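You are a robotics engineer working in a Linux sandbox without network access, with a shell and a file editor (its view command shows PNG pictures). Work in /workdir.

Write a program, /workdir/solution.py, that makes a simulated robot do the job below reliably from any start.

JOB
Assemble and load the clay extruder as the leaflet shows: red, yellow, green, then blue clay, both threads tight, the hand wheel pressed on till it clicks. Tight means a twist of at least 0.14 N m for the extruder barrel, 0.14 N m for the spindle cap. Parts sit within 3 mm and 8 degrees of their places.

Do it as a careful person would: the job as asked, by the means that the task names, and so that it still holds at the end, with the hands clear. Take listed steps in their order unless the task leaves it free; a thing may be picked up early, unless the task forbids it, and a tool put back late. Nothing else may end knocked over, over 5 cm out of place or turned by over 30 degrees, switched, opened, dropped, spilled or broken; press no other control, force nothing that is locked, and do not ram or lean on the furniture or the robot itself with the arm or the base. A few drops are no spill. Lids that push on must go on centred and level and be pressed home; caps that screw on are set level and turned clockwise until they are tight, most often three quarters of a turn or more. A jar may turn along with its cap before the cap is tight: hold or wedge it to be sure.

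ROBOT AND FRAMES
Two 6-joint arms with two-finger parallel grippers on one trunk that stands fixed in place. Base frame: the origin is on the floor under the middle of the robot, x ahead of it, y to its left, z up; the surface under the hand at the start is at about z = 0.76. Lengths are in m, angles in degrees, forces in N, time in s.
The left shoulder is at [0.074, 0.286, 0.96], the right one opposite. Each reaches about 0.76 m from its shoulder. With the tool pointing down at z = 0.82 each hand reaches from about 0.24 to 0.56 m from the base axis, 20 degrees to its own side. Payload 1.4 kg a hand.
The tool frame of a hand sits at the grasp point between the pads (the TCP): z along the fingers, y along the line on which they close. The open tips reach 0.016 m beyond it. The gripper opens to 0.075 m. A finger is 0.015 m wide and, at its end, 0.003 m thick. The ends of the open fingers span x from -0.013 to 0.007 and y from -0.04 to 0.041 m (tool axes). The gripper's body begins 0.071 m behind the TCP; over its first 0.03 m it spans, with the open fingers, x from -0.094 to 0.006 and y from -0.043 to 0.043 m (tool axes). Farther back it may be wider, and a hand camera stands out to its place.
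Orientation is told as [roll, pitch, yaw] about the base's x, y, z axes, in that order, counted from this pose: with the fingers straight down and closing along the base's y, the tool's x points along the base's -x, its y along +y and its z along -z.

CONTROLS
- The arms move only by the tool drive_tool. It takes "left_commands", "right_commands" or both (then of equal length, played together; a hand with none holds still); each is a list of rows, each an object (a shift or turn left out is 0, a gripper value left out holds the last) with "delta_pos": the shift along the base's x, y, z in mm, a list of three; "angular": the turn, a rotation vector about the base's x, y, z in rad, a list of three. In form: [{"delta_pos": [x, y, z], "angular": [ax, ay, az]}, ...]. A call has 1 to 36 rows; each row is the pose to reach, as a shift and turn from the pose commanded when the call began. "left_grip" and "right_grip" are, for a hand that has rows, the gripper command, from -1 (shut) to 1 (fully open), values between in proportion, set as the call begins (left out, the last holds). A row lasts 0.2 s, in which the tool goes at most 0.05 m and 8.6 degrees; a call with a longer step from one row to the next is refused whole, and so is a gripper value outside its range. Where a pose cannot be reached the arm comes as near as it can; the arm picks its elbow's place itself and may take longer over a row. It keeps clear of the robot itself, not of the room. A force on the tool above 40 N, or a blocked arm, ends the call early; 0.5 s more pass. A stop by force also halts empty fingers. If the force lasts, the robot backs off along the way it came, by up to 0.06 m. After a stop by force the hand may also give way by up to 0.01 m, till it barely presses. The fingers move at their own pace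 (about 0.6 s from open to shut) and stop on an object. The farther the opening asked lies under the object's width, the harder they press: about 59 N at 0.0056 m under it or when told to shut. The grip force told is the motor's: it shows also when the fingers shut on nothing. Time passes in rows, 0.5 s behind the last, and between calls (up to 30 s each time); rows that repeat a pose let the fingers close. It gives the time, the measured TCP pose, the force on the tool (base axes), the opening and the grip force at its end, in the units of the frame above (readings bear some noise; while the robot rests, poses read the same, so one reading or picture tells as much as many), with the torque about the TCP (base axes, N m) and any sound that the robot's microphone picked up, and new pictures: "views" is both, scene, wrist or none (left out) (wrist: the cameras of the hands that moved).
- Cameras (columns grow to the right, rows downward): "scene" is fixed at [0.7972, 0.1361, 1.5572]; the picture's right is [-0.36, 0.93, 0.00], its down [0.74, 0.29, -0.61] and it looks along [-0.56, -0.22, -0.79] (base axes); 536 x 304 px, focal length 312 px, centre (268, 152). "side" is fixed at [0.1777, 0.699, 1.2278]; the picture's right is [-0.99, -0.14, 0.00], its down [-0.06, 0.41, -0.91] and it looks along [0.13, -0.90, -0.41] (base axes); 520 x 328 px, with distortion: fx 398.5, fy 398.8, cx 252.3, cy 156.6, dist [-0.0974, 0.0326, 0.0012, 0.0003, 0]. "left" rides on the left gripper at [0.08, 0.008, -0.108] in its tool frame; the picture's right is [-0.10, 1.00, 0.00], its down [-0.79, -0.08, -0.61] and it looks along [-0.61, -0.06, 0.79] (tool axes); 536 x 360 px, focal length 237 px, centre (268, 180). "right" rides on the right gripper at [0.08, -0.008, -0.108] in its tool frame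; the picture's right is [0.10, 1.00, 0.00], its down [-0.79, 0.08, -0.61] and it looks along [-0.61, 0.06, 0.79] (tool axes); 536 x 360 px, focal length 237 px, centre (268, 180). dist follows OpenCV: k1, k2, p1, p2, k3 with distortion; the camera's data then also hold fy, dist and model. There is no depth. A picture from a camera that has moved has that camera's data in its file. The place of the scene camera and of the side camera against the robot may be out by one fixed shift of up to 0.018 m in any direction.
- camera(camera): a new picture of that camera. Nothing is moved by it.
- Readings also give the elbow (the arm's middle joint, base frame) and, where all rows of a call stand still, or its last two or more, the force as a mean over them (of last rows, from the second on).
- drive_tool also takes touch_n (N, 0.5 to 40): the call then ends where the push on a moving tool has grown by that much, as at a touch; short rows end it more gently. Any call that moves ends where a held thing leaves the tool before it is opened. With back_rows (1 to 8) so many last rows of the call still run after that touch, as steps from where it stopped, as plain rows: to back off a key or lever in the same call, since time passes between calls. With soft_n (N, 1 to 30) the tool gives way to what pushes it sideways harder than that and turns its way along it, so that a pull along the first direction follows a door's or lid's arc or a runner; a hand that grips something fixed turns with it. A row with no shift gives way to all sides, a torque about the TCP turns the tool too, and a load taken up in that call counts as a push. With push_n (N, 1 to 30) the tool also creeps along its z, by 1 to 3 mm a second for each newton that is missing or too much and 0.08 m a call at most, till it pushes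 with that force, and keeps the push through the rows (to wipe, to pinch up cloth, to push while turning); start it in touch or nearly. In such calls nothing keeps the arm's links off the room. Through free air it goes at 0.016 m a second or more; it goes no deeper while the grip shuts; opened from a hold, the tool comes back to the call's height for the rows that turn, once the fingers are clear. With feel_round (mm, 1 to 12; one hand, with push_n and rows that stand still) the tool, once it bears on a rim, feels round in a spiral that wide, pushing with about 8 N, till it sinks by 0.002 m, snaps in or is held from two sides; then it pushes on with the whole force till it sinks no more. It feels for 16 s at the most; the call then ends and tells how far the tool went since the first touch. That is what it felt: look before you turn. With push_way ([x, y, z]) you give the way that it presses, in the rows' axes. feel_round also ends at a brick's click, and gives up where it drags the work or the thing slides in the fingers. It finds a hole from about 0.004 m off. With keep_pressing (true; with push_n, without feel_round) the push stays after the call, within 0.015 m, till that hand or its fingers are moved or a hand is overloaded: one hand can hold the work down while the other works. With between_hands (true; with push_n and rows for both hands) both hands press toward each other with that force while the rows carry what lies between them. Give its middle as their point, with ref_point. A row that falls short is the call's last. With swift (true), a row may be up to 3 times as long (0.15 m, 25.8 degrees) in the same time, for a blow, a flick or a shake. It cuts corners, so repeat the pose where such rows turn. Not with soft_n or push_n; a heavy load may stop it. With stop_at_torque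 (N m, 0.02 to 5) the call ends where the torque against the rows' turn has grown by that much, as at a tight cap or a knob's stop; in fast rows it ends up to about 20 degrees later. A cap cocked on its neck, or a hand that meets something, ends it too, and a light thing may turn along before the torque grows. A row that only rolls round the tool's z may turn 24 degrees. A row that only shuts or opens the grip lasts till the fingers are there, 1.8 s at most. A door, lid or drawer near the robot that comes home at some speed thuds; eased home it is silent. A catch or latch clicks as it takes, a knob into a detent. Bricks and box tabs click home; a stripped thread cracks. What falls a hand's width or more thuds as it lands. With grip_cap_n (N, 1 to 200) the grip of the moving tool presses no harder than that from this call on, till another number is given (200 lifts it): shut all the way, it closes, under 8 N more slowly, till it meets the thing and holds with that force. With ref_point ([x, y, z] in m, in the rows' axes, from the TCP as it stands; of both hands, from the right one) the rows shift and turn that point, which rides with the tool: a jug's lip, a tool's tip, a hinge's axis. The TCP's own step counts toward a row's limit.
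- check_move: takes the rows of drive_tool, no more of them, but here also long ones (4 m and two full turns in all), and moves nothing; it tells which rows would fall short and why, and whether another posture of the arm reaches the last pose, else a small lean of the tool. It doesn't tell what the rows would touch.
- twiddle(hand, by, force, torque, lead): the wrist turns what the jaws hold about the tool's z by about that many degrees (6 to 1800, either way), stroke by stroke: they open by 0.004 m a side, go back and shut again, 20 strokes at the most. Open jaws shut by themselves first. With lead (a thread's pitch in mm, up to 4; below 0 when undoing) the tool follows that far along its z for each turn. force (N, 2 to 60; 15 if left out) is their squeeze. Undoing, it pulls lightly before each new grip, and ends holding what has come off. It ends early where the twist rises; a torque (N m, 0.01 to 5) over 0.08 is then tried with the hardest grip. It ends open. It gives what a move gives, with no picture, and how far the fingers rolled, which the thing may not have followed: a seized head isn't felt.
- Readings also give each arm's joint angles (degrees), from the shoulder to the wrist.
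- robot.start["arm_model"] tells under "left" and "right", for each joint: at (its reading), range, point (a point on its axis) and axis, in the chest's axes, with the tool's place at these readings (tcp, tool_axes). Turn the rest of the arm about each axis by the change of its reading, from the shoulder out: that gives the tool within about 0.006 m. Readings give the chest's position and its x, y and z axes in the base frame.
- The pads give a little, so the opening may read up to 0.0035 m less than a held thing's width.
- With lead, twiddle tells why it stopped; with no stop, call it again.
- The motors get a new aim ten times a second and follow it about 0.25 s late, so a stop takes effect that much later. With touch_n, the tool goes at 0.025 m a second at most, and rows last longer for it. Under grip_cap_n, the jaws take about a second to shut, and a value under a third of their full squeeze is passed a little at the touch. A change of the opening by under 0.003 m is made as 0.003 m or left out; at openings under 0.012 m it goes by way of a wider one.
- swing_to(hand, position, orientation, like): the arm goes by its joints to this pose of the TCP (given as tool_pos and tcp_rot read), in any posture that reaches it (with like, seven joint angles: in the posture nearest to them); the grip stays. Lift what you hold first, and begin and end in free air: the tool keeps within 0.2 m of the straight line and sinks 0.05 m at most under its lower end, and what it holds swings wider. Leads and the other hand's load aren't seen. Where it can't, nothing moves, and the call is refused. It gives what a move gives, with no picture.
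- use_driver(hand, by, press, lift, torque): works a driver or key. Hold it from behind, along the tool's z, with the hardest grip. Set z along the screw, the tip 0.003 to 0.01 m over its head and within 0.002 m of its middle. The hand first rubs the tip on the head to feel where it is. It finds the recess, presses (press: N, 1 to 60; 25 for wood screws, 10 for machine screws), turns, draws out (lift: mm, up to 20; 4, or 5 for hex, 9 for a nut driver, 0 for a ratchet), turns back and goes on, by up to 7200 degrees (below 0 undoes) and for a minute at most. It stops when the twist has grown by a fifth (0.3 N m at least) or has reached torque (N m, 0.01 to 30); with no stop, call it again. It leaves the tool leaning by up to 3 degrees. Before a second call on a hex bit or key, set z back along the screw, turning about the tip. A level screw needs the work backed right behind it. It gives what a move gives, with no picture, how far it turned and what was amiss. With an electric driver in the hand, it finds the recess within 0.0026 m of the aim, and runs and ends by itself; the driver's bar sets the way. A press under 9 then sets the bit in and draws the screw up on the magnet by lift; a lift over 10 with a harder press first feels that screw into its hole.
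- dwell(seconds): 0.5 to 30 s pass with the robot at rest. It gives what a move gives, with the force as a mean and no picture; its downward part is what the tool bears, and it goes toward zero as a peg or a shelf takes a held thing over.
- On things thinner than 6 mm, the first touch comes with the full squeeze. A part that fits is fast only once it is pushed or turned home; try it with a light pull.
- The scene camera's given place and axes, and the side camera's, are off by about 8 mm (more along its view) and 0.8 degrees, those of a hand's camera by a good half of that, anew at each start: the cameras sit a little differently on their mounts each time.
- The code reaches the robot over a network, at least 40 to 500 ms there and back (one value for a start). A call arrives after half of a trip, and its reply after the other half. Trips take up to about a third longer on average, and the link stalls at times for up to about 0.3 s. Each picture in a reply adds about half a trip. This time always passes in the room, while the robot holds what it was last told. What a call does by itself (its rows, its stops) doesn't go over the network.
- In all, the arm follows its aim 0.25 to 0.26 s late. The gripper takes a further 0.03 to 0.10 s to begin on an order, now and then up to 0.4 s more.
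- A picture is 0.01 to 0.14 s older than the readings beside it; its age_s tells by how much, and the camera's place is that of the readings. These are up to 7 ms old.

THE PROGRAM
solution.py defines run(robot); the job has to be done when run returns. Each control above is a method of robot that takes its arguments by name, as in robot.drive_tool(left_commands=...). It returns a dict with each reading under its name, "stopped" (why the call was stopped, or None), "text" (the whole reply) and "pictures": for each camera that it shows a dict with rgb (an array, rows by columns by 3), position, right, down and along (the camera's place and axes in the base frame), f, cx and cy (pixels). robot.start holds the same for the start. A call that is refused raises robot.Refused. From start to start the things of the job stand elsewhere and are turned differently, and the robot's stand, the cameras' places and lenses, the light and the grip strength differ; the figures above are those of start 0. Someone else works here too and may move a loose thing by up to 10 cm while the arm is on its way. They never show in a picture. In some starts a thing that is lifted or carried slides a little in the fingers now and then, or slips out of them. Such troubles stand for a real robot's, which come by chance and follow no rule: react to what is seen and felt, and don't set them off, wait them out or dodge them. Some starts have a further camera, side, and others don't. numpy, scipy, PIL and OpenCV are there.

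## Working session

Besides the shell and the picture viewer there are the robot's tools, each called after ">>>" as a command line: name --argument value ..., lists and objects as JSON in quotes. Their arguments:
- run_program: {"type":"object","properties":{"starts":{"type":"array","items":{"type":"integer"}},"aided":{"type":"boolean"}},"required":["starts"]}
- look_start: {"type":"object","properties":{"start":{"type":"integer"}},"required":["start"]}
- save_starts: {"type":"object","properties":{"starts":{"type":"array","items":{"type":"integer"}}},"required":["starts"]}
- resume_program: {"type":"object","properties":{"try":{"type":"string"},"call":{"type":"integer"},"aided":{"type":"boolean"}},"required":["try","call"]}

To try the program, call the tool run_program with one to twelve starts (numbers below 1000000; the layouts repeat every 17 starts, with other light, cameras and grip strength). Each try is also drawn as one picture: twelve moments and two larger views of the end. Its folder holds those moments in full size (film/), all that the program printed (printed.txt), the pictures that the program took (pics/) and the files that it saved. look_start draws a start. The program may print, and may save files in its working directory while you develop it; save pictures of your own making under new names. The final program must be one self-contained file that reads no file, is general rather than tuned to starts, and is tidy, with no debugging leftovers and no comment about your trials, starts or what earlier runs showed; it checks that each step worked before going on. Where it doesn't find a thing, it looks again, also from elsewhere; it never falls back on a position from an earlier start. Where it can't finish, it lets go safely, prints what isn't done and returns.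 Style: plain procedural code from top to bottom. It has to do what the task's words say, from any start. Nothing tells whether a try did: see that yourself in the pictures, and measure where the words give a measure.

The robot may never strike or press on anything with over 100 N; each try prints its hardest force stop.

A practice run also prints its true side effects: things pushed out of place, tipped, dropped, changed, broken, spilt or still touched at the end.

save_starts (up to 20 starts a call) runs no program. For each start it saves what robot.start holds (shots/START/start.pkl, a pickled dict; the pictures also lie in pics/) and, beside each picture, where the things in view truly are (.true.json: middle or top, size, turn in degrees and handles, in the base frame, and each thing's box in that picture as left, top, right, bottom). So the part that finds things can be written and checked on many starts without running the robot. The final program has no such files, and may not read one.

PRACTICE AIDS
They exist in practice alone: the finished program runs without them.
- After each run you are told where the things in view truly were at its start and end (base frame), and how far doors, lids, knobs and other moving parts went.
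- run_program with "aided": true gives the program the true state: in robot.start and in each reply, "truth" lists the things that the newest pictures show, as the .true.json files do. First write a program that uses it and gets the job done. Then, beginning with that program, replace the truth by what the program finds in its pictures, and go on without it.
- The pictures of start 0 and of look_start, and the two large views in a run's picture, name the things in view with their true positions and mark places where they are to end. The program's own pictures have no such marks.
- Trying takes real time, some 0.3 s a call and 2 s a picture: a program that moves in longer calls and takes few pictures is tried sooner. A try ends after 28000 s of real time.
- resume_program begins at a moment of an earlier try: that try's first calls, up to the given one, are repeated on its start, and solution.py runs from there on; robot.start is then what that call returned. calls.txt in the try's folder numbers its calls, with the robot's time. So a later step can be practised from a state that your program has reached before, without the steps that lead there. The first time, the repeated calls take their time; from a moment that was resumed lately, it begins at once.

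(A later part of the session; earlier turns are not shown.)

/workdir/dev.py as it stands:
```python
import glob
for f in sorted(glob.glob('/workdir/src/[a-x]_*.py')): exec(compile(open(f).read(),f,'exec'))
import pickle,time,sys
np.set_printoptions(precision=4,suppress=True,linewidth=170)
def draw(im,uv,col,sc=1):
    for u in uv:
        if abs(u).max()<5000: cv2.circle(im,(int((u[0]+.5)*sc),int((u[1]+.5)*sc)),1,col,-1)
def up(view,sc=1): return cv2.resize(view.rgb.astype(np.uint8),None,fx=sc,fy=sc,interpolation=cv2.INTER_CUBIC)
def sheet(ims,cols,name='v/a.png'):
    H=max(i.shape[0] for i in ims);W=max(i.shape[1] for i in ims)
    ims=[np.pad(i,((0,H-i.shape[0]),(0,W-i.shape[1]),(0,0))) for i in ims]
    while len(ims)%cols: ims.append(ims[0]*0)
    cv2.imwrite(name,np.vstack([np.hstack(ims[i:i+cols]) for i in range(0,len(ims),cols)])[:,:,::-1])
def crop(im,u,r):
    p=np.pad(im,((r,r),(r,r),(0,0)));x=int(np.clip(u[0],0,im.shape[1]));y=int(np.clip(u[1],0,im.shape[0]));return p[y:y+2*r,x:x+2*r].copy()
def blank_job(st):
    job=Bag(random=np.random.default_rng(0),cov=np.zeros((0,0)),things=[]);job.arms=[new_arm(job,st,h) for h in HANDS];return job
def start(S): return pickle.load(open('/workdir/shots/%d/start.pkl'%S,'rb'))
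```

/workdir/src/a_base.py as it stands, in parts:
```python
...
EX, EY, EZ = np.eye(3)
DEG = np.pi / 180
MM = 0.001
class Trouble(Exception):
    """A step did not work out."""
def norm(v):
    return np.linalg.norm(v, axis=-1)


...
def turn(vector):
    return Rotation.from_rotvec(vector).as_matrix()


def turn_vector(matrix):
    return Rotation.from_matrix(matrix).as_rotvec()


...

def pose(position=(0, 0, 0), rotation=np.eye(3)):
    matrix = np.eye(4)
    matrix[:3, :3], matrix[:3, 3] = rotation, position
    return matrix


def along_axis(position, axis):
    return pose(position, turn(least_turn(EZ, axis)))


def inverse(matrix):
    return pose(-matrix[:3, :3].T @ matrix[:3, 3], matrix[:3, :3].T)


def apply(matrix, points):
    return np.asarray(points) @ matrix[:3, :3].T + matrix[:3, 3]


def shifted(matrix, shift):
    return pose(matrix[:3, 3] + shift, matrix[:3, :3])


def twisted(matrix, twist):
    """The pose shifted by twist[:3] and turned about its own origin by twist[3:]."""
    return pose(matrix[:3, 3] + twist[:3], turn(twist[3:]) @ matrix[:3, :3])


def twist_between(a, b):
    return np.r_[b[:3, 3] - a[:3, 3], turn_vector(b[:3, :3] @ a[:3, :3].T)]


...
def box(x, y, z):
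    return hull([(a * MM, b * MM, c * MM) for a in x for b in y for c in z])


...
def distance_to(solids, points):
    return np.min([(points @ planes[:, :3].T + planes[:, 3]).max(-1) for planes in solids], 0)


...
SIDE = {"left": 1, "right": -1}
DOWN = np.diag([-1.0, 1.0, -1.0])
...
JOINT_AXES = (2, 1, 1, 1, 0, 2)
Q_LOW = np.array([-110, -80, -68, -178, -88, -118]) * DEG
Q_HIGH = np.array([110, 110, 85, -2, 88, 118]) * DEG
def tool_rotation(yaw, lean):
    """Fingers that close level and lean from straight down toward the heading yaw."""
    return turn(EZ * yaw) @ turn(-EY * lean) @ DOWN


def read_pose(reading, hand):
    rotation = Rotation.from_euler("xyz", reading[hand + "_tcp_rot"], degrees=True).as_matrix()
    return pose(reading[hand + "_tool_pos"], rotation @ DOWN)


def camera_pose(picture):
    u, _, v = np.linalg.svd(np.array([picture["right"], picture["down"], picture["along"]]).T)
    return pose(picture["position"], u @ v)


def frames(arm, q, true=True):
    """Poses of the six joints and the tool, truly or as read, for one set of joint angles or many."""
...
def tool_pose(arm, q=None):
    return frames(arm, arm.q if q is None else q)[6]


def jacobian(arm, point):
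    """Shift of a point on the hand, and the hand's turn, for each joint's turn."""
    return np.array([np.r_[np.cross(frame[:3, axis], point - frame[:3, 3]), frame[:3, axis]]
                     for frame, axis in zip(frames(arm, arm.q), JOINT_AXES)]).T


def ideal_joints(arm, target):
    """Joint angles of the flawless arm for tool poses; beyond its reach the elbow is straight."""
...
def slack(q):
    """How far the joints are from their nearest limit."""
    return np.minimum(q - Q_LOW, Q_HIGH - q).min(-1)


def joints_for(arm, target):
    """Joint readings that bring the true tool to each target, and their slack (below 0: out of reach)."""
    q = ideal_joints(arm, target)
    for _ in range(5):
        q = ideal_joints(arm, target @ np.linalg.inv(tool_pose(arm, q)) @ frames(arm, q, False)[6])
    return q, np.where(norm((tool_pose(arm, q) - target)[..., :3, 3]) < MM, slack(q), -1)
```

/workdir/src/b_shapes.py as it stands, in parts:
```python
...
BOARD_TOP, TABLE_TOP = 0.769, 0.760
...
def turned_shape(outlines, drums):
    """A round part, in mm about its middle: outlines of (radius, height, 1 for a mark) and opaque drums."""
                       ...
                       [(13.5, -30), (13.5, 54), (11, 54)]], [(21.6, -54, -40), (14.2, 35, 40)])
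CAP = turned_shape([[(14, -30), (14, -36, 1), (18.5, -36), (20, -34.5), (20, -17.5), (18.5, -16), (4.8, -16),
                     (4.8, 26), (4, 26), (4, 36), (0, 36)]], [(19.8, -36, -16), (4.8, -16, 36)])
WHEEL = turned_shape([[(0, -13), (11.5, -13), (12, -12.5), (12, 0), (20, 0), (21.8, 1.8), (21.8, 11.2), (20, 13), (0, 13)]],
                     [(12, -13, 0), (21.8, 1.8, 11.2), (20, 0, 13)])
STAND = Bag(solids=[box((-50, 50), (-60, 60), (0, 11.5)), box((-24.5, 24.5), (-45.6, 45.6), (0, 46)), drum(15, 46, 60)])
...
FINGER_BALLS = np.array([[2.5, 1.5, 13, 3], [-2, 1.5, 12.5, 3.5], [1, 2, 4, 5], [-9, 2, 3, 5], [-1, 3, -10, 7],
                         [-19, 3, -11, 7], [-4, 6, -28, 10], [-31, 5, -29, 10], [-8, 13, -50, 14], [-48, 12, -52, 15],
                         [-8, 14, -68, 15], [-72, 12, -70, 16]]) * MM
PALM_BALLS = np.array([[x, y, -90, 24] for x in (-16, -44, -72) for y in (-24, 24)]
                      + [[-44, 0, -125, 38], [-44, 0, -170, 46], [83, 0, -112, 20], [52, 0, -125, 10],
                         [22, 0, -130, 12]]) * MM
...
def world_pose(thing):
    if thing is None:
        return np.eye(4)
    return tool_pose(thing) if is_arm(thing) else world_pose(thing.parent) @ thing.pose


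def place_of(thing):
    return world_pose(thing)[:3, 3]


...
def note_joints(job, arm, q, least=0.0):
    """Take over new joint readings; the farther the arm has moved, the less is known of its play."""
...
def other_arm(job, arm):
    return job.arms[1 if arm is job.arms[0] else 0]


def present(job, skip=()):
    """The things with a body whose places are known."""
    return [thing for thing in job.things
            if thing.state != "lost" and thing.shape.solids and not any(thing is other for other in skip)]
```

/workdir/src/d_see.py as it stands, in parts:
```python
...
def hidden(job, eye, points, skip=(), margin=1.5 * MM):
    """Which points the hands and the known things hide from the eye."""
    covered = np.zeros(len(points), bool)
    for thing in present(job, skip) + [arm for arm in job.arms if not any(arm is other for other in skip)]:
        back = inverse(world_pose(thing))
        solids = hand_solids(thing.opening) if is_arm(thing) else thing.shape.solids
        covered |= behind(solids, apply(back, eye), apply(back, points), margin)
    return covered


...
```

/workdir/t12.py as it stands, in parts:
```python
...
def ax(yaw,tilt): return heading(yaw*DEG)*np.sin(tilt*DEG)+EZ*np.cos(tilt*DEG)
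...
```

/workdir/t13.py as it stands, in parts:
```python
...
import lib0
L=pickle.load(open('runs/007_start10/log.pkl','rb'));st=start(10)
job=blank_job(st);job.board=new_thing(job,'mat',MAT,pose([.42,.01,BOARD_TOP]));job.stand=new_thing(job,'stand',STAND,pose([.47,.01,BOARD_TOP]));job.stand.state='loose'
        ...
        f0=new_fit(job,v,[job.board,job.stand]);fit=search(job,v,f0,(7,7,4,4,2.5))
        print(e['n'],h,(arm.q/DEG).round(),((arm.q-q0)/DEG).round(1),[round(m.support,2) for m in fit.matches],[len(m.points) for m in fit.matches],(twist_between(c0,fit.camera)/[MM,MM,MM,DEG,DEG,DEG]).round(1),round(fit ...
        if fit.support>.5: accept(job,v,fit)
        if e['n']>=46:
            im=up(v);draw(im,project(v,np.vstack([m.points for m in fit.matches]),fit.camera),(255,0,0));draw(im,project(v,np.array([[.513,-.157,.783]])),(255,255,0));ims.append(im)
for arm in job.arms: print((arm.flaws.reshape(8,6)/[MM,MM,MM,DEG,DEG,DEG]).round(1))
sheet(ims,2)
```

View /workdir/v/a.png

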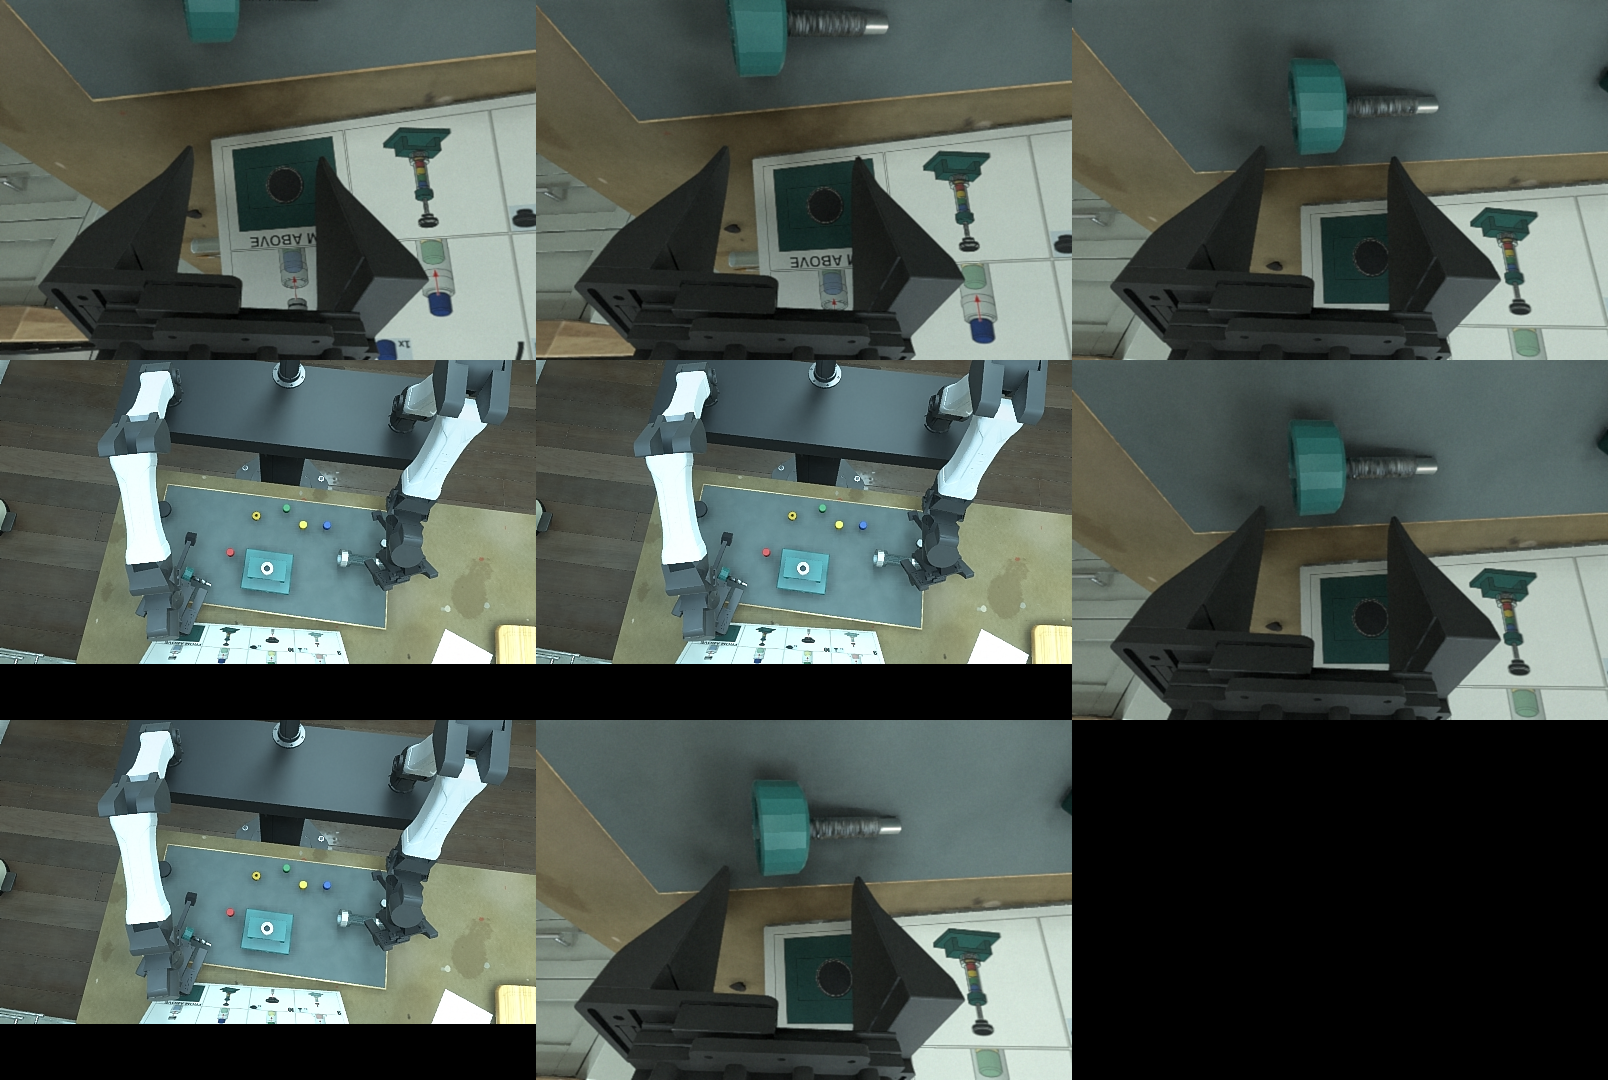

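```bash
cd /workdir && sed -e "s#runs/007_start10#runs/006_start10#" -e "s/if e\['n'\]>=46:/if fit.support<.6:/" -e "s/\[round(m.support,2) for/[round(float(m.support),2) for/" -e "s/sheet(ims,2)/sheet(ims,3)/" t13.py > t13b.py && python t13b.py | cut -c1-200 | head -70
```

```text
0.9446106939596208 [ 2.684  -0.558  -0.8715  0.0884  0.1354 -0.0736]
0.9316269352011298 [-0.5126  6.9014  2.4679 -0.2309 -0.1174  0.0903]
4 left [-39.  39. -30. -22.   7.  28.] [-0.   0.3 -0.6  0.   0.2  0.2] [0.89, 0.83] [121, 213] [-5.6  2.2  2.2  0.8  0.2 -0.7] 0.2 0.41
6 left [-34.  56. -56.  -9.  -4. -25.] [-0.  -0.1  0.1  0.4 -0.1 -0.8] [0.87, 0.73] [124, 224] [ 4.3  1.9  0.9 -0.  -0.  -0. ] 3.7 0.4
8 left [-35.  36.  -8. -53.  -0.   1.] [ 0.   0.  -0.1 -1.   0.2  0.6] [0.88, 0.87] [92, 195] [ 3.   2.3 -1.8  0.1  0.2 -0.2] 2.9 0.39
10 left [-38.  22.  14. -71.   7.  11.] [ 0.   0.2 -0.2 -0.9  0.4  0.5] [0.91, 0.92] [88, 196] [-1.   0.5  1.1  0.2  0.2  0. ] 1.2 0.38
13 right [ 34.  42. -36. -20.   7.  27.] [-0.1 -0.2  0.4 -0.2  0.   0.2] [0.86, 0.71] [130, 221] [-21.8   6.4  -1.4   1.5  -4.4  -3.3] 7.6 0.42
15 right [ 32.  29.   5. -63.  10.  15.] [-0.1 -0.2  0.1 -1.   0.1 -0.2] [0.84, 0.92] [117, 194] [-0.6 -0.6  0.9 -0.4  0.4  0.8] 3.0 0.39
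18 left [-39.  50. -16. -34.  -1.   2.] [-0.   0.   0.1 -0.2  0.1  0.1] [0.77, 0.88] [48, 39] [ 0.8 -0.4 -2.7 -0.3 -0.2 -0.1] 3.8 0.41
20 left [-38.  26.  29. -82.  21.  36.] [ 0.1  0.1 -0.1 -1.   0.4  0.4] [0.58, 0.85] [65, 110] [-0.4 -1.4 -2.1 -0.1  0.3 -0.4] 4.7 0.4
22 left [-38.  24.  36. -93. -24. -32.] [-0.1 -0.   0.1 -0.2 -0.1 -0.5] [0.91, 0.85] [76, 137] [-0.4  0.7 -0.3 -0.1  0.1  0.2] 0.4 0.46
24 left [ -9.  46. -21. -25.  -1.   2.] [ 0.  -0.   0.1 -0.   0.2  0.3] [0.83, 0.64] [74, 150] [ 1.7 -0.4 -2.6 -0.7 -0.5 -0.3] 8.6 0.41
27 right [ 42.  63. -39. -19.   3.   5.] [-0.1 -0.2  0.3 -0.2 -0.   0. ] [0.91, 0.88] [54, 62] [-0.6  0.1 -4.9  0.3  0.  -0.1] 4.3 0.4
29 right [ 40.  30.  21. -72.  26.  42.] [-0.1 -0.1  0.  -0.7  0.2  0.6] [0.82, 0.76] [77, 117] [-1.4 -1.7 -0.7 -0.3  0.3 -0.1] 0.9 0.4
31 right [ 42.  35.  21. -85. -21. -28.] [-0.1  0.1  0.  -0.5 -0.1 -0.1] [0.69, 0.81] [55, 134] [-2.5  0.4 -0.6 -0.1  0.2  0.1] 1.1 0.38
33 right [ 18.  55. -20. -58.  24.  38.] [-0.1  0.1 -0.3  0.2  0.6  0.7] [0.88, 0.7] [48, 117] [ 1.  -0.2 -1.2  0.4  0.3 -0. ] 3.2 0.41
35 right [ 18.  50. -13. -66. -23. -31.] [-0.   0.1 -0.1 -0.1 -0.3 -0.4] [0.73, 0.0] [40, 0] [-0.3  2.  -1.2  0.2  0.1  0.2] 1.7 0.33
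37 right [ 17.  46.   0. -86.   2.   4.] [-0.1 -0.   0.  -0.2  0.3  0.7] [0.81, 0.66] [49, 27] [-1.9  1.6 -0.6  0.1  0.1  0.4] 2.8 0.38
39 right [ 17.  58. -30. -30.  36.  82.] [-0.1  0.1 -0.1  0.4  0.2  0.7] [0.81, 0.75] [70, 179] [ 0.8  1.8 -1.2  0.1  0.4  0.1] 4.2 0.42
41 right [ 17.  60. -34. -28. -32. -74.] [ 0.   0.3 -0.2  0.4 -0.1 -0.4] [0.86, 0.0] [52, 0] [ 0.9  0.1  1.6  0.2  0.  -0. ] 1.0 0.34
43 right [  4.  42.  -2. -35.   2.   3.] [-0.1 -0.   0.1 -0.1  0.3  0.6] [0.77, 0.75] [63, 46] [-0.3  0.9 -0.7  0.3  0.1 -0.1] 0.8 0.38
45 right [  5.  22.  40. -85.  23.  37.] [-0.1  0.  -0.1 -0.8  0.4  0.5] [0.76, 0.7] [166, 35] [-2.6 -0.5  1.6  0.   0.3 -0.5] 6.3 0.43
47 right [  4.  24.  40. -93. -22. -29.] [-0.   0.1 -0.1 -0.2 -0.4 -0.4] [0.68, 0.0] [62, 0] [-0.1 -1.8  0.2 -0.1  0.1 -0.1] 1.3 0.32
51 left [-44.   4.  21. -53.   6.  13.] [-0.   0.1 -0.  -0.   0.1 -0. ] [0.84, 0.79] [148, 198] [ 0.2  0.3  0.7 -0.  -0.1  0.2] 0.5 0.44
53 left [-44.   4.  21. -53.   6.  13.] [-0.   0.1 -0.1 -0.   0.1  0. ] [0.87, 0.81] [153, 196] [-0.1 -0.1  0.2  0.   0.  -0. ] 0.2 0.43
55 left [-43.   4.  21. -53.   6.  13.] [-0.   0.1 -0.1  0.   0.1  0.1] [0.86, 0.8] [156, 184] [-0.2 -0.1  0.1 -0.   0.  -0. ] 0.5 0.41
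57 left [-43.   4.  21. -53.   6.  13.] [-0.   0.1 -0.1  0.   0.1  0. ] [0.86, 0.81] [155, 194] [-0.1 -0.1  0.2  0.  -0.  -0. ] 0.3 0.39
59 left [-43.   4.  21. -53.   6.  13.] [-0.1  0.1 -0.1  0.   0.1  0. ] [0.84, 0.81] [158, 198] [-0.  0.  0.  0.  0.  0.] 0.1 0.36
65 right [ 39.   8.  17. -49.  -3.  -5.] [-0.1  0.   0.  -0.   0.   0. ] [0.85, 0.8] [150, 198] [ 0.8  0.8  0.2  0.3 -0.1 -0.1] 1.5 0.35
67 right [ 39.   8.  17. -49.  -3.  -5.] [-0.1  0.1  0.  -0.   0.1  0.1] [0.85, 0.8] [156, 197] [-0.3  0.3  0.1  0.   0.   0.1] 2.7 0.38
69 right [ 39.   8.  17. -49.  -3.  -5.] [-0.2 -0.   0.1 -0.   0.1  0.2] [0.85, 0.8] [160, 193] [ 0.1  0.3 -0.   0.  -0.  -0. ] 0.4 0.39
71 right [ 39.   8.  17. -49.  -3.  -5.] [-0.2 -0.   0.1 -0.   0.1  0.2] [0.87, 0.77] [160, 172] [ 0.   0.1  0.   0.  -0.  -0. ] 0.0 0.39
73 right [ 39.   8.  17. -49.  -3.  -5.] [-0.2 -0.   0.1 -0.   0.1  0.1] [0.87, 0.79] [164, 163] [ 0.1 -0.  -0.  -0.  -0.  -0.1] 0.5 0.38
[[-2.6  2.7 -3.3 -0.2 -1.5  0. ]
 [-0.1 -0.3 -0.1  0.2  0.8  0. ]
 [ 0.1 -0.3  0.6  0.1  0.3  0.2]
 [ 1.6 -0.3  0.4  0.2  0.4 -0.1]
 [ 1.  -0.2 -0.3 -0.9  0.2  0.1]
 [ 1.  -0.6  0.4 -0.   0.1 -0.8]
 [ 1.1  1.  -0.4  0.2  0.  -0.1]
 [-0.  -0.  -0.   0.   0.   0. ]]
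[[-20.6  -8.4  -3.8  -0.4  -1.4   0.1]
 [ -0.4   0.9  -0.   -0.3   0.9   0. ]
 [  0.3   0.9   0.8  -0.1  -0.6   0.2]
 [ -0.6   0.9  -0.5  -0.   -3.7   0.1]
 [  0.9   0.9   0.9  -0.4  -0.    0.2]
 [  0.8   1.1   0.   -0.   -0.1  -3.6]
 [  1.6   0.3  -0.    0.1   0.1   0.1]
 [  0.    0.   -0.   -0.    0.   -0. ]]Traceback (most recent call last):
  File "/workdir/t13b.py", line 21, in <module>
    sheet(ims,3)
    ~~~~~^^^^^^^
  File "/workdir/dev.py", line 10, in sheet
    H=max(i.shape[0] for i in ims);W=max(i.shape[1] for i in ims)
ValueError: max() iterable argument is empty
```

```bash
cd /workdir && cat > t16.py <<'EOF'
from dev import *
X=[];Y=[]
for run in ('007_start10','006_start10'):
    L=pickle.load(open('runs/%s/log.pkl'%run,'rb'));st=start(10);job=blank_job(st)
    cmd={h:read_pose(st,h) for h in HANDS}
    for e in L:
        r=e['r']
        if e['call']!='drive_tool': continue
        for arm in job.arms:
            h=arm.name
            if h+'_commands' in e['args']:
                row=e['args'][h+'_commands'][-1];cmd[h]=twisted(cmd[h],np.r_[np.array(row['delta_pos'])*MM,row['angular']])
            if r['stopped']: print('stop',run,e['n'])
            arm.q=ideal_joints(arm,read_pose(r,h));aim=ideal_joints(arm,cmd[h])
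            w=np.r_[r.get(h+'_mean force',r[h+'_force']),r[h+'_ft_torque']]
            X.append(aim-arm.q);Y.append(jacobian(arm,place_of(arm)).T@w)
X=np.array(X);Y=np.array(Y)
for j in range(6):
    A=np.c_[X[:,j],np.ones(len(X))];c=np.linalg.lstsq(A,Y[:,j],rcond=None)[0];print(j+1,c.round(2),'resid',(Y[:,j]-A@c).std().round(3),'range',(X[:,j].min()/DEG).round(1),(X[:,j].max()/DEG).round(1))
EOF
python t16.py
```

```text
1 [-34.81  -0.  ] resid 0.376 range -0.8 0.8
2 [9.83 0.17] resid 0.642 range -2.5 2.7
3 [-67.24  -0.13] resid 0.975 range -3.4 1.9
4 [ 5.98 -0.25] resid 1.174 range -3.4 3.0
5 [ 0.06 -0.01] resid 0.196 range -1.8 1.9
6 [-5.88  0.  ] resid 0.126 range -2.0 2.1
```

```bash
cd /workdir && cat >> t16.py <<'EOF'
print('variants')
W=[];P=[]
for run in ('007_start10','006_start10'):
    L=pickle.load(open('runs/%s/log.pkl'%run,'rb'));st=start(10);job=blank_job(st)
    cmd={h:read_pose(st,h) for h in HANDS}
    for e in L:
        r=e['r']
        if e['call']!='drive_tool': continue
        for arm in job.arms:
            h=arm.name
            if h+'_commands' in e['args']:
                row=e['args'][h+'_commands'][-1];cmd[h]=twisted(cmd[h],np.r_[np.array(row['delta_pos'])*MM,row['angular']])
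            else: continue
            arm.q=ideal_joints(arm,read_pose(r,h));aim=ideal_joints(arm,cmd[h])
            w=np.r_[r.get(h+'_mean force',r[h+'_force']),r[h+'_ft_torque']]
            J=jacobian(arm,place_of(arm))
            W.append(w);P.append(-np.linalg.inv(J.T)*(aim-arm.q))
            if len(W)<14: print(((aim-arm.q)/DEG).round(1),w,(P[-1]@[80,80,80,10,10,10]).round(2))
W=np.array(W);P=np.array(P)
for rows in (slice(0,3),slice(3,6)):
    A=P[:,rows].reshape(-1,6);b=W[:,rows].ravel();c=np.linalg.lstsq(A,b,rcond=None)[0];print(c.round(1),(A@c-b).std(),b.std())
EOF
python t16.py | tail -18
```

```text
5 [ 0.06 -0.01] resid 0.196 range -1.8 1.9
6 [-5.88  0.  ] resid 0.126 range -2.0 2.1
variants
[ 0.2 -1.1  0.6 -1.1 -1.3 -1.3] [ 5.3  -0.6   1.8   0.05  0.15  0.06] [ 8.73 -0.96  4.1   0.28  2.13  0.19]
[-0.6 -1.8  1.4 -1.4 -0.1  1.2] [ 6.2  -0.1   1.9   0.01  0.1  -0.07] [16.93  2.22  8.85 -0.16  3.89 -0.19]
[-0.2  1.2 -1.  -1.9  1.2  0.7] [-5.1   2.9  -2.7   0.    0.15 -0.11] [-11.53   6.5   -3.63  -1.52  -2.61  -0.26]
[ 0.1  2.7 -3.4  3.   1.9  1.7] [-6.1   9.3  -3.5  -0.12  0.04 -0.06] [-72.27 112.74 -61.61 -27.5  -21.2   -8.06]
[ 0.2  1.5 -0.9 -0.6 -1.5 -1.3] [-10.7    2.8   -1.2    0.11   0.     0.08] [-57.57  11.82 -16.4   -4.72 -13.2    6.94]
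[-0.3 -1.6  0.8 -1.8  1.6  1.6] [ 4.   -6.1   1.4   0.06  0.19 -0.11] [  8.24 -11.23   2.68   2.48   2.67   1.34]
[ 0.3  1.5 -1.1  1.5 -1.5 -1.7] [-9.1   6.7  -3.1   0.   -0.16  0.04] [-22.67  19.24  -9.7   -4.52  -5.72  -0.1 ]
[ 0.5 -1.6  0.7  1.2 -1.4  1.4] [ 7.3  -4.3   2.6   0.06 -0.18 -0.09] [16.12 -8.28  4.48  2.18  3.27 -1.48]
[-0.1 -1.8  0.9 -1.2 -1.5 -1.4] [ 7.9  -1.8   0.2   0.14  0.08  0.09] [15.54 -5.93  1.36  1.95  3.74 -1.22]
[ 0.4 -1.5  1.2  1.2  1.4  1.2] [ 4.9  -0.2   1.9  -0.1  -0.14 -0.07] [13.89 -0.02  5.22 -0.33  2.86 -0.18]
[ 0.5  1.4 -1.3 -1.2 -0.  -1.2] [-8.3  -5.9  -3.6  -0.08  0.05  0.06] [-18.65 -16.01 -11.24   3.83  -4.76   0.13]
[ 0.4 -2.2  1.4  1.1 -1.3 -2. ] [4.5  7.   1.4  0.08 0.05 0.  ] [12.54 19.68  4.38 -4.12  3.23 -2.22]
[-0.4  1.7 -1.5 -0.5  1.5  1.7] [-11.7   -0.8   -2.1   -0.1    0.08  -0.05] [-36.75  -0.31 -11.06   1.44  -7.77  -6.32]
[28.1 41.4  0.7 -0.1  7.8  3.9] 2.323604541185124 3.9773415136732195
[-2.9 -0.3 -0.5  1.6  2.9  2. ] 0.04566905176540351 0.08433871513996659
```

```bash
cd /workdir && python - <<'EOF'
import re
p='src/a_base.py';s=open(p).read()
s=s.replace('''def pose(position=(0, 0, 0), rotation=np.eye(3)):
    matrix = np.eye(4)
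    matrix[:3, :3], matrix[:3, 3] = rotation, position
    return matrix
''','''def pose(position=(0, 0, 0), rotation=np.eye(3)):
    matrix = np.tile(np.eye(4), np.broadcast_shapes(np.shape(position)[:-1], rotation.shape[:-2]) + (1, 1))
    matrix[..., :3, :3], matrix[..., :3, 3] = rotation, position
    return matrix
''')
s=s.replace('''    return pose(matrix[:3, 3] + shift, matrix[:3, :3])
''','''    return pose(matrix[..., :3, 3] + shift, matrix[..., :3, :3])
''')
s=s.replace('''    return pose(matrix[:3, 3] + twist[:3], turn(twist[3:]) @ matrix[:3, :3])
''','''    return pose(matrix[:3, 3] + twist[..., :3], turn(twist[..., 3:]) @ matrix[:3, :3])
''')
s=s.replace('''    return turn(EZ * yaw) @ turn(-EY * lean) @ DOWN
''','''    return turn(np.multiply.outer(yaw, EZ)) @ turn(np.multiply.outer(lean, -EY)) @ DOWN
''')
s=s.replace('''def jacobian(arm, point):
    """Shift of a point on the hand, and the hand's turn, for each joint's turn."""
    return np.array([np.r_[np.cross(frame[:3, axis], point - frame[:3, 3]), frame[:3, axis]]
                     for frame, axis in zip(frames(arm, arm.q), JOINT_AXES)]).T
''','''def jacobian(arm, point, q=None):
    """Shift of a point on the hand, and the hand's turn, for each joint's turn."""
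    return np.array([np.r_[np.cross(frame[:3, axis], point - frame[:3, 3]), frame[:3, axis]]
                     for frame, axis in zip(frames(arm, arm.q if q is None else q), JOINT_AXES)]).T
''')
open(p,'w').write(s)
EOF
cat > src/c_move.py <<'EOF'
# ---------------------------------------------------------------- keeping clear

SHELF = [box((-150, 168), (-480, 480), (820, 895))]
BOARD = [box((-150, 150), (-300, 300), (-20, 0))]
BODY_BALLS = len(PALM_BALLS) + 5


def hand_balls(opening, held=None):
    """Balls (x, y, z, radius) in the tool frame that cover the palm, the fingers and what they hold."""
    finger = FINGER_BALLS + [0, opening / 2, 0, 0]
    balls = [PALM_BALLS, finger, finger * [1, -1, 1, 1]]
    if held is not None:
        balls.append(np.c_[apply(held.pose, held.shape.balls[:, :3]), held.shape.balls[:, 3]])
    return np.vstack(balls)


def arm_balls(arm, q, balls=None):
    """Centres and radii of the balls round the forearm and the hand, for many sets of joint angles."""
    balls = hand_balls(arm.opening, arm.held) if balls is None else balls
    chain = frames(arm, np.atleast_2d(q))
    hand = balls[:, :3] @ chain[6][:, :3, :3].transpose(0, 2, 1) + chain[6][:, None, :3, 3]
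    elbow, wrist = chain[2][:, None, :3, 3], chain[3][:, None, :3, 3]
    forearm = elbow + (wrist - elbow) * np.linspace(0, 1, 5)[:, None]
    return np.concatenate([forearm, hand], 1), np.r_[np.full(5, 0.05), balls[:, 3]]


def height_over_floor(job, points):
    return np.minimum(distance_to(BOARD, apply(inverse(job.board.pose), points)), points[..., 2] - TABLE_TOP)


def distance_to_thing(thing, points):
    local = apply(inverse(world_pose(thing)), points)
    gaps = norm(local) - 0.09
    close = gaps < 0.08
    gaps[close] = distance_to(thing.shape.solids, local[close])
    return gaps


def clearance(job, arm, q, balls=None, near=(), skip=(), floor=0.0):
    """The arm's least gap to all else. Its fingers and load may touch what is near, and nothing minds what is skipped."""
    centres, radii = arm_balls(arm, q, balls)
    on_board = apply(inverse(job.board.pose), centres)
    leaflet = (0.165 - on_board[..., 0]) * 0.85 + on_board[..., 2] * 0.53 + np.maximum(abs(on_board[..., 1]) - 0.33, 0)
    gaps = np.minimum(distance_to(SHELF, centres), leaflet)
    for thing in [job.board] + present(job, (arm.held, *skip)):
        gap = height_over_floor(job, centres) - floor if thing is job.board else distance_to_thing(thing, centres)
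        if among(thing, near):
            gap[:, BODY_BALLS:] = 1
        gaps = np.minimum(gaps, gap)
    other = other_arm(job, arm)
    if not among(other, skip):
        theirs, sizes = arm_balls(other, other.q)
        squares = (centres ** 2).sum(-1)[..., None] + (theirs[0] ** 2).sum(-1) - 2 * centres @ theirs[0].T
        gaps = np.minimum(gaps, (np.sqrt(np.maximum(squares, 0)) - sizes).min(-1) - 0.01)
    return (gaps - radii).min(1)


def joint_line(a, b, step=2 * DEG):
    return np.linspace(a, b, 2 + int(abs(b - a).max() / step))


def tool_line(arm, target):
    """Joint readings along a straight move of the true tool from where it is."""
    twist = twist_between(tool_pose(arm), target)
    shares = np.linspace(0, 1, 2 + int(max(norm(twist[:3]) / 0.008, norm(twist[3:]) / (4 * DEG))))
    path, room = joints_for(arm, twisted(tool_pose(arm), shares[:, None] * twist))
    if room[-1] < -DEG or room.min() < -4 * DEG:
        raise Trouble("out of the %s arm's reach" % arm.name)
    return path


def find_way(job, arm, goal):
    """Stops of a clear way through joint space: straight if it can be, else over one or two others."""
    room = 0.025

    def gaps(q):
        return clearance(job, arm, q, floor=0.025)

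    def clear(a, b):
        path = joint_line(a, b, 3 * DEG)
        places = tool_pose(arm, path)[:, :3, 3]
        need = np.min([gap + 0.25 * norm(places - end) for gap, end in ends], 0).clip(max=room)
        return np.all(gaps(path) >= need)

    def cost(*stops):
        return sum(norm((b - a) * [3, 3, 2, 1.2, 1, 0.7]) for a, b in zip(stops, stops[1:]))

    ends = [(gaps(q)[0] - 2 * MM, tool_pose(arm, q)[:3, 3]) for q in (arm.q, goal)]
    if clear(arm.q, goal):
        return [goal]
    mix, spread = job.random.random((600, 1)), job.random.uniform(3, 35, (600, 1)) * DEG
    stops = arm.q + (goal - arm.q) * mix + job.random.normal(size=(600, 6)) * spread
    stops = stops[slack(stops) > 5 * DEG]
    firsts, lasts = [], []
    for stop in sorted(stops[gaps(stops) > room], key=lambda q: cost(arm.q, q, goal)):
        out, home = clear(arm.q, stop), clear(stop, goal)
        if out and home:
            return [stop, goal]
        firsts += [stop] * int(out)
        lasts += [stop] * int(home)
    for a, b in sorted(((a, b) for a in firsts[:20] for b in lasts[:20]), key=lambda s: cost(arm.q, *s, goal)):
        if clear(a, b):
            return [a, b, goal]
    return None


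# ---------------------------------------------------------------- moving

FRICTION = np.array([0.4, 1.8, 1.2, 1.35, 1.05, 1.05]) * DEG
STIFFNESS = np.array([80, 80, 80, 10, 10, 10])
FINE_JOINTS = [0, 3, 4]
OPEN = 0.075


def take_reading(job, reading):
    job.reading = reading
    for arm in job.arms:
        note_joints(job, arm, ideal_joints(arm, read_pose(reading, arm.name)))
        arm.opening = reading[arm.name + "_gripper_width"]
    return reading


def drive(job, arm, aims, opening=None, **options):
    """Send the motors through these joint aims, a row each, or more rows where a step is too long."""
    joints = [arm.aim]
    for aim in np.clip(aims, Q_LOW - DEG, Q_HIGH + DEG):
        for count in range(1, 40):
            steps = np.linspace(joints[-1], aim, count + 1)
            tools = frames(arm, steps, False)[6]
            turns = turn_vector(tools[1:, :3, :3] @ tools[:-1, :3, :3].transpose(0, 2, 1))
            if norm(np.diff(tools[:, :3, 3], axis=0)).max() < 0.048 and norm(turns).max() < 8.3 * DEG:
                break
        joints += list(steps[1:])
    if opening is not None:
        options[arm.name + "_grip"] = float(np.clip(2 * opening / OPEN - 1, -1, 1))
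    tools = frames(arm, np.array(joints), False)[6]
    for first in range(0, len(tools) - 1, 36):
        twists = [twist_between(tools[first], tool) for tool in tools[first + 1:first + 37]]
        rows = [{"delta_pos": (twist[:3] / MM).tolist(), "angular": twist[3:].tolist()} for twist in twists]
        reading = take_reading(job, job.robot.drive_tool(**{arm.name + "_commands": rows}, **options))
        arm.aim = arm.q + arm.sag if reading["stopped"] else joints[first + len(rows)]
        if reading["stopped"]:
            break
    return reading


def paced(arm, path, speed):
    """The path cut into rows of about speed (m a row) that start and end gently."""
    tools = tool_pose(arm, path)
    turns = turn_vector(tools[1:, :3, :3] @ tools[:-1, :3, :3].transpose(0, 2, 1))
    steps = np.maximum(norm(np.diff(tools[:, :3, 3], axis=0)), 0.3 * norm(turns))
    marks = np.r_[0, np.cumsum(np.maximum(steps, 0.24 * abs(np.diff(path, axis=0)).max(1)) + 1e-9)]
    shares = np.ones(int(np.ceil(marks[-1] / speed + 0.7)))
    shares[[0, -1]] = 0.6, 0.35
    wanted = np.r_[0, np.cumsum(shares)] / shares.sum() * marks[-1]
    return np.array([np.interp(wanted, marks, column) for column in path.T]).T


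def last_directions(rows):
    """For each row, the way in which each joint has last been turning."""
    ways = [np.zeros(6)]
    for step in np.diff(rows, axis=0):
        ways.append(np.where(abs(step) > 0.03 * DEG, np.sign(step), ways[-1]))
    return np.array(ways[1:])


def follow(job, arm, path, speed, free=True, **options):
    """Follow a path, leading each joint by its friction, and rest at its end. Free moves teach friction and sag."""
    rows = paced(arm, np.vstack([arm.q, path[1:]]), speed)
    ways = last_directions(rows)
    aims = rows[1:] + arm.sag + ways * arm.drag
    reading = drive(job, arm, [*aims, aims[-1], aims[-1], rows[-1] + arm.sag], **options)
    if free and not reading["stopped"]:
        miss = np.clip(rows[-1] - arm.q, -1.5 * DEG, 1.5 * DEG) * (abs(rows[-1] - rows[0]) > DEG)
        arm.sag = arm.sag + 0.5 * miss
        arm.drag = np.clip(arm.drag + 0.2 * ways[-1] * miss, 0.5 * FRICTION, 1.8 * FRICTION)
    return reading


def rest_joints(arm):
    return np.array([5 * SIDE[arm.name], -4, 14, -20, 0, 0]) * DEG


def travel(job, arm, goal, **options):
    """Go to these joint angles round whatever is in the way; the other arm makes room if it has to."""
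    other = other_arm(job, arm)
    crowded = clearance(job, arm, goal)[0] < min(0.02, clearance(job, arm, goal, skip=[other])[0] - MM)
    stops = None if crowded else find_way(job, arm, goal)
    if stops is None and abs(other.q - rest_joints(other)).max() > 8 * DEG:
        go_by(job, other, find_way(job, other, rest_joints(other)))
        stops = find_way(job, arm, goal)
    go_by(job, arm, stops, **options)


def go_by(job, arm, stops, **options):
    if stops is None:
        raise Trouble("no clear way for the %s arm" % arm.name)
    path = np.vstack([joint_line(a, b) for a, b in zip([arm.q] + stops, stops)])
    reading = follow(job, arm, path, 0.04 if arm.held is None else 0.035, **options)
    if reading["stopped"] or norm(place_of(arm) - tool_pose(arm, stops[-1])[:3, 3]) > 0.035:
        raise Trouble("the %s arm did not get where it was sent (%s)" % (arm.name, reading["stopped"]))


def slide(job, arm, target, speed=0.012, **options):
    """Move the true tool straight to the target."""
    return follow(job, arm, tool_line(arm, target), speed, **options)


def set_grip(job, arm, opening, force=200, rows=1):
    """Open or shut the fingers while the joints rest."""
    return drive(job, arm, [arm.q + arm.sag] * rows, opening, grip_cap_n=force)


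def nudge(job, arm, point, shift, way=EZ):
    """Shift a point on the hand a little, across the given way, by a short pulse of the lightest joints."""
    motion = jacobian(arm, point)[:, FINE_JOINTS]
    across = (np.eye(3) - np.outer(way, EZ) / way[2])[:2]
    rows = np.vstack([across @ motion[:3], 0.08 * motion[2:3], np.diag([0.2, 0.015, 0.015])])
    steps = np.zeros(6)
    steps[FINE_JOINTS] = np.linalg.lstsq(rows, np.r_[across @ shift, np.zeros(4)], rcond=None)[0]
    steps = np.clip(steps, -1.2 * DEG, 1.2 * DEG) * (abs(steps) > 0.06 * DEG)
    before, centre = arm.q, arm.q + arm.sag
    drive(job, arm, [centre + np.sign(steps) * arm.kick + 2.2 * steps, centre + steps])
    short = np.sign(steps) * (steps - (arm.q - before))
    arm.kick = np.clip(arm.kick + np.clip(1.2 * short, -0.5 * DEG, 0.5 * DEG), 0.5 * FRICTION, 3 * FRICTION)
EOF
python - <<'EOF'
p='/workdir/src/b_shapes.py';s=open(p).read()
s=s.replace('''def present(job, skip=()):
    """The things with a body whose places are known."""
    return [thing for thing in job.things
            if thing.state != "lost" and thing.shape.solids and not any(thing is other for other in skip)]''','''def among(thing, others):
    return any(thing is other for other in others)


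def present(job, skip=()):
    """The things with a body whose places are known."""
    return [thing for thing in job.things if thing.state != "lost" and thing.shape.solids and not among(thing, skip)]''')
open(p,'w').write(s)
p='/workdir/src/d_see.py';s=open(p).read()
s=s.replace("if not any(arm is other for other in skip)]","if not among(arm, skip)]")
open(p,'w').write(s)
EOF
cat t12.py; python - <<'EOF'
import pickle
V=pickle.load(open('/workdir/runs/007_start10/views.pkl','rb'));print([(i,v.tag,v.n) for i,v in enumerate(V)])
V=pickle.load(open('/workdir/runs/006_start10/views.pkl','rb'));print([(i,v.tag,v.n) for i,v in enumerate(V)])
EOF
```

```text
from dev import *
V6=pickle.load(open('runs/006_start10/views.pkl','rb'));V7=pickle.load(open('runs/007_start10/views.pkl','rb'));st=start(10)
def mk(v,name,shape,T,shift,tilt):
    job=blank_job(st);arm=job.arms[HANDS.index(v.hand)];arm.opening=v.opening
    tool=v.camera@inverse(arm.mount);arm.q=ideal_joints(arm,tool);job.cov*=1e-6
    o=other_arm(job,arm);o.q=o.q*[0,1,1,1,1,1]+[SIDE[o.name],0,0,0,0,0]
    c=v.camera;w=new_view(job,arm,dict(rgb=v.rgb,f=v.f,cx=268,cy=180,position=c[:3,3],right=c[:3,0],down=c[:3,1],along=c[:3,2]));job.cov*=1e-6
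    t=new_thing(job,name,shape,T);put(job,t,'loose',None,T,shift,tilt);return job,w,t
def tr(v,name):
    return [t for t in v.truth if name in t['name']]
def ax(yaw,tilt): return heading(yaw*DEG)*np.sin(tilt*DEG)+EZ*np.cos(tilt*DEG)
cases=[]
for v in V6+V7:
    if v.tag=='pellet1': cases.append((v,'yellow',pose([.342,.085,.778])))
    if v.tag=='die': cases.append((v,'die',pose([.332,-.037,.7745])))
    if v.tag=='piston': cases.append((v,'piston',pose([.362,.293,.776])))
    if v.tag=='wheel': cases.append((v,'wheel',pose(tr(v,'wheel')[0]['centre'])))
    if v.tag=='barrel': cases.append((v,'barrel',along_axis(tr(v,'barrel')[0]['centre'],ax(88,95))))
    if v.tag=='cap': cases.append((v,'cap',along_axis(tr(v,'cap')[0]['centre'],ax(62,107))))
SH=dict(yellow=PELLET,die=DIE,piston=PISTON,wheel=WHEEL,barrel=BARREL,cap=CAP)
if __name__=='__main__':
    ims=[];out=[]
    for v,name,T in cases:
        if name not in sys.argv[1:]: continue
        big=name in('barrel','cap')
        job,w,t=mk(v,name,SH[name],T,np.array([6,6,3])*MM,np.array([2,2,12 if big else 1])*DEG)
        fit=search(job,w,new_fit(job,w,[t]),(8,6,4,3,2));fit=refine(job,w,new_fit(job,w,[t]),NEAR,fit.guess);P=fit.poses[0];a=P[:3,2]
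        print(name,round(fit.support,2),((P[:3,3]-T[:3,3])/MM).round(1),(bearing(a)/DEG).round(1),(np.arccos(a[2])/DEG).round(1));out.append((v,name,P))
        u=project(w,fit.matches[0].points);lo=np.maximum(u.min(0)-12,0).astype(int);hi=np.minimum(u.max(0)+12,[536,360]).astype(int);sc=min(520/(hi-lo)[0],420/(hi-lo)[1])
        im=cv2.resize((255*(w.rgb[lo[1]:hi[1],lo[0]:hi[0]]/255)**.7).astype(np.uint8),None,fx=sc,fy=sc,interpolation=cv2.INTER_CUBIC);draw(im,u-lo,(255,0,0),sc);ims.append(im[::-1,::-1])
    sheet(ims,3);pickle.dump(out,open('v/poses_%s.pkl'%sys.argv[1],'wb'))
[(0, 'barrel', 34), (1, 'barrel', 36), (2, 'barrel', 38), (3, 'barrel', 40), (4, 'piston', 42), (5, 'piston', 44), (6, 'wheel', 46), (7, 'wheel', 48), (8, 'cap', 50), (9, 'cap', 52)]
[(0, 'pellet1', 18), (1, 'pellet1', 20), (2, 'pellet1', 22), (3, 'barrel', 24), (4, 'die', 27), (5, 'die', 29), (6, 'die', 31), (7, 'cap', 33), (8, 'cap', 35), (9, 'cap', 37), (10, 'cap', 39), (11, 'cap', 41), (12, 'wheel', 43), (13, 'wheel', 45), (14, 'wheel', 47), (15, 'own', 51), (16, 'own', 53), (17, 'own', 55), (18, 'own', 57), (19, 'own', 59), (20, 'own', 65), (21, 'own', 67), (22, 'own', 69), (23, 'own', 71), (24, 'own', 73)]
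```

```bash
cd /workdir && python - <<'EOF'
p='src/b_shapes.py';s=open(p).read()
s=s.replace('''CAP = turned_shape([[(14, -30), (14, -36, 1), (18.5, -36), (20, -34.5), (20, -17.5), (18.5, -16), (4.8, -16),
                     (4.8, 26), (4, 26), (4, 36), (0, 36)]], [(19.8, -36, -16), (4.8, -16, 36)])''','''CAP = turned_shape([[(14.5, -30), (14.5, -36, 1), (18.5, -36), (19.8, -34.5), (19.8, -19.5), (18.5, -18), (4.8, -18),
                     (4.8, 26), (4, 26), (4, 36), (0, 36)]], [(19.8, -36, -18), (4.8, -18, 36)])''')
s=s.replace("(11.5, -13), (12, -12.5), (12, 0)","(12.3, -13), (12.8, -12.5), (12.8, 0)").replace("[(12, -13, 0)","[(12.8, -13, 0)")
open(p,'w').write(s)
s=open('t12.py').read()
s=s.replace("SH=dict(","""O=pickle.load(open('runs/009_start10/log.pkl','rb'));pp=O[3]['pictures']['right'];v=Bag(**vars(V7[8]));v.rgb=np.asarray(pp['rgb'],np.float32);v.camera=twisted(v.camera,twist_between(camera_pose(O[1]['pictures']['right']),camera_pose(pp)))
cases=[c for c in cases if c[0] is not V7[8]]+[(v,'cap',along_axis([.513,-.157,.783],ax(72,107)))]
SH=dict(""")
open('t12.py','w').write(s)
EOF
python t12.py cap
```

```text
cap 0.74 [-4.5 -4.8  4.2] 73.2 108.3
cap 0.47 [-13.6  -6.3   4.5] 74.0 108.8
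cap 0.35 [10.2 -9.5  2. ] 72.5 104.6
cap 0.68 [-0.9 -1.2  4.6] 75.7 108.1
cap 0.76 [-14.2   1.2   6.7] 77.3 106.6
cap 0.62 [12.9  2.5 12.9] 63.0 105.7
cap 0.52 [12.5  5.9  1.2] 77.4 104.8
```

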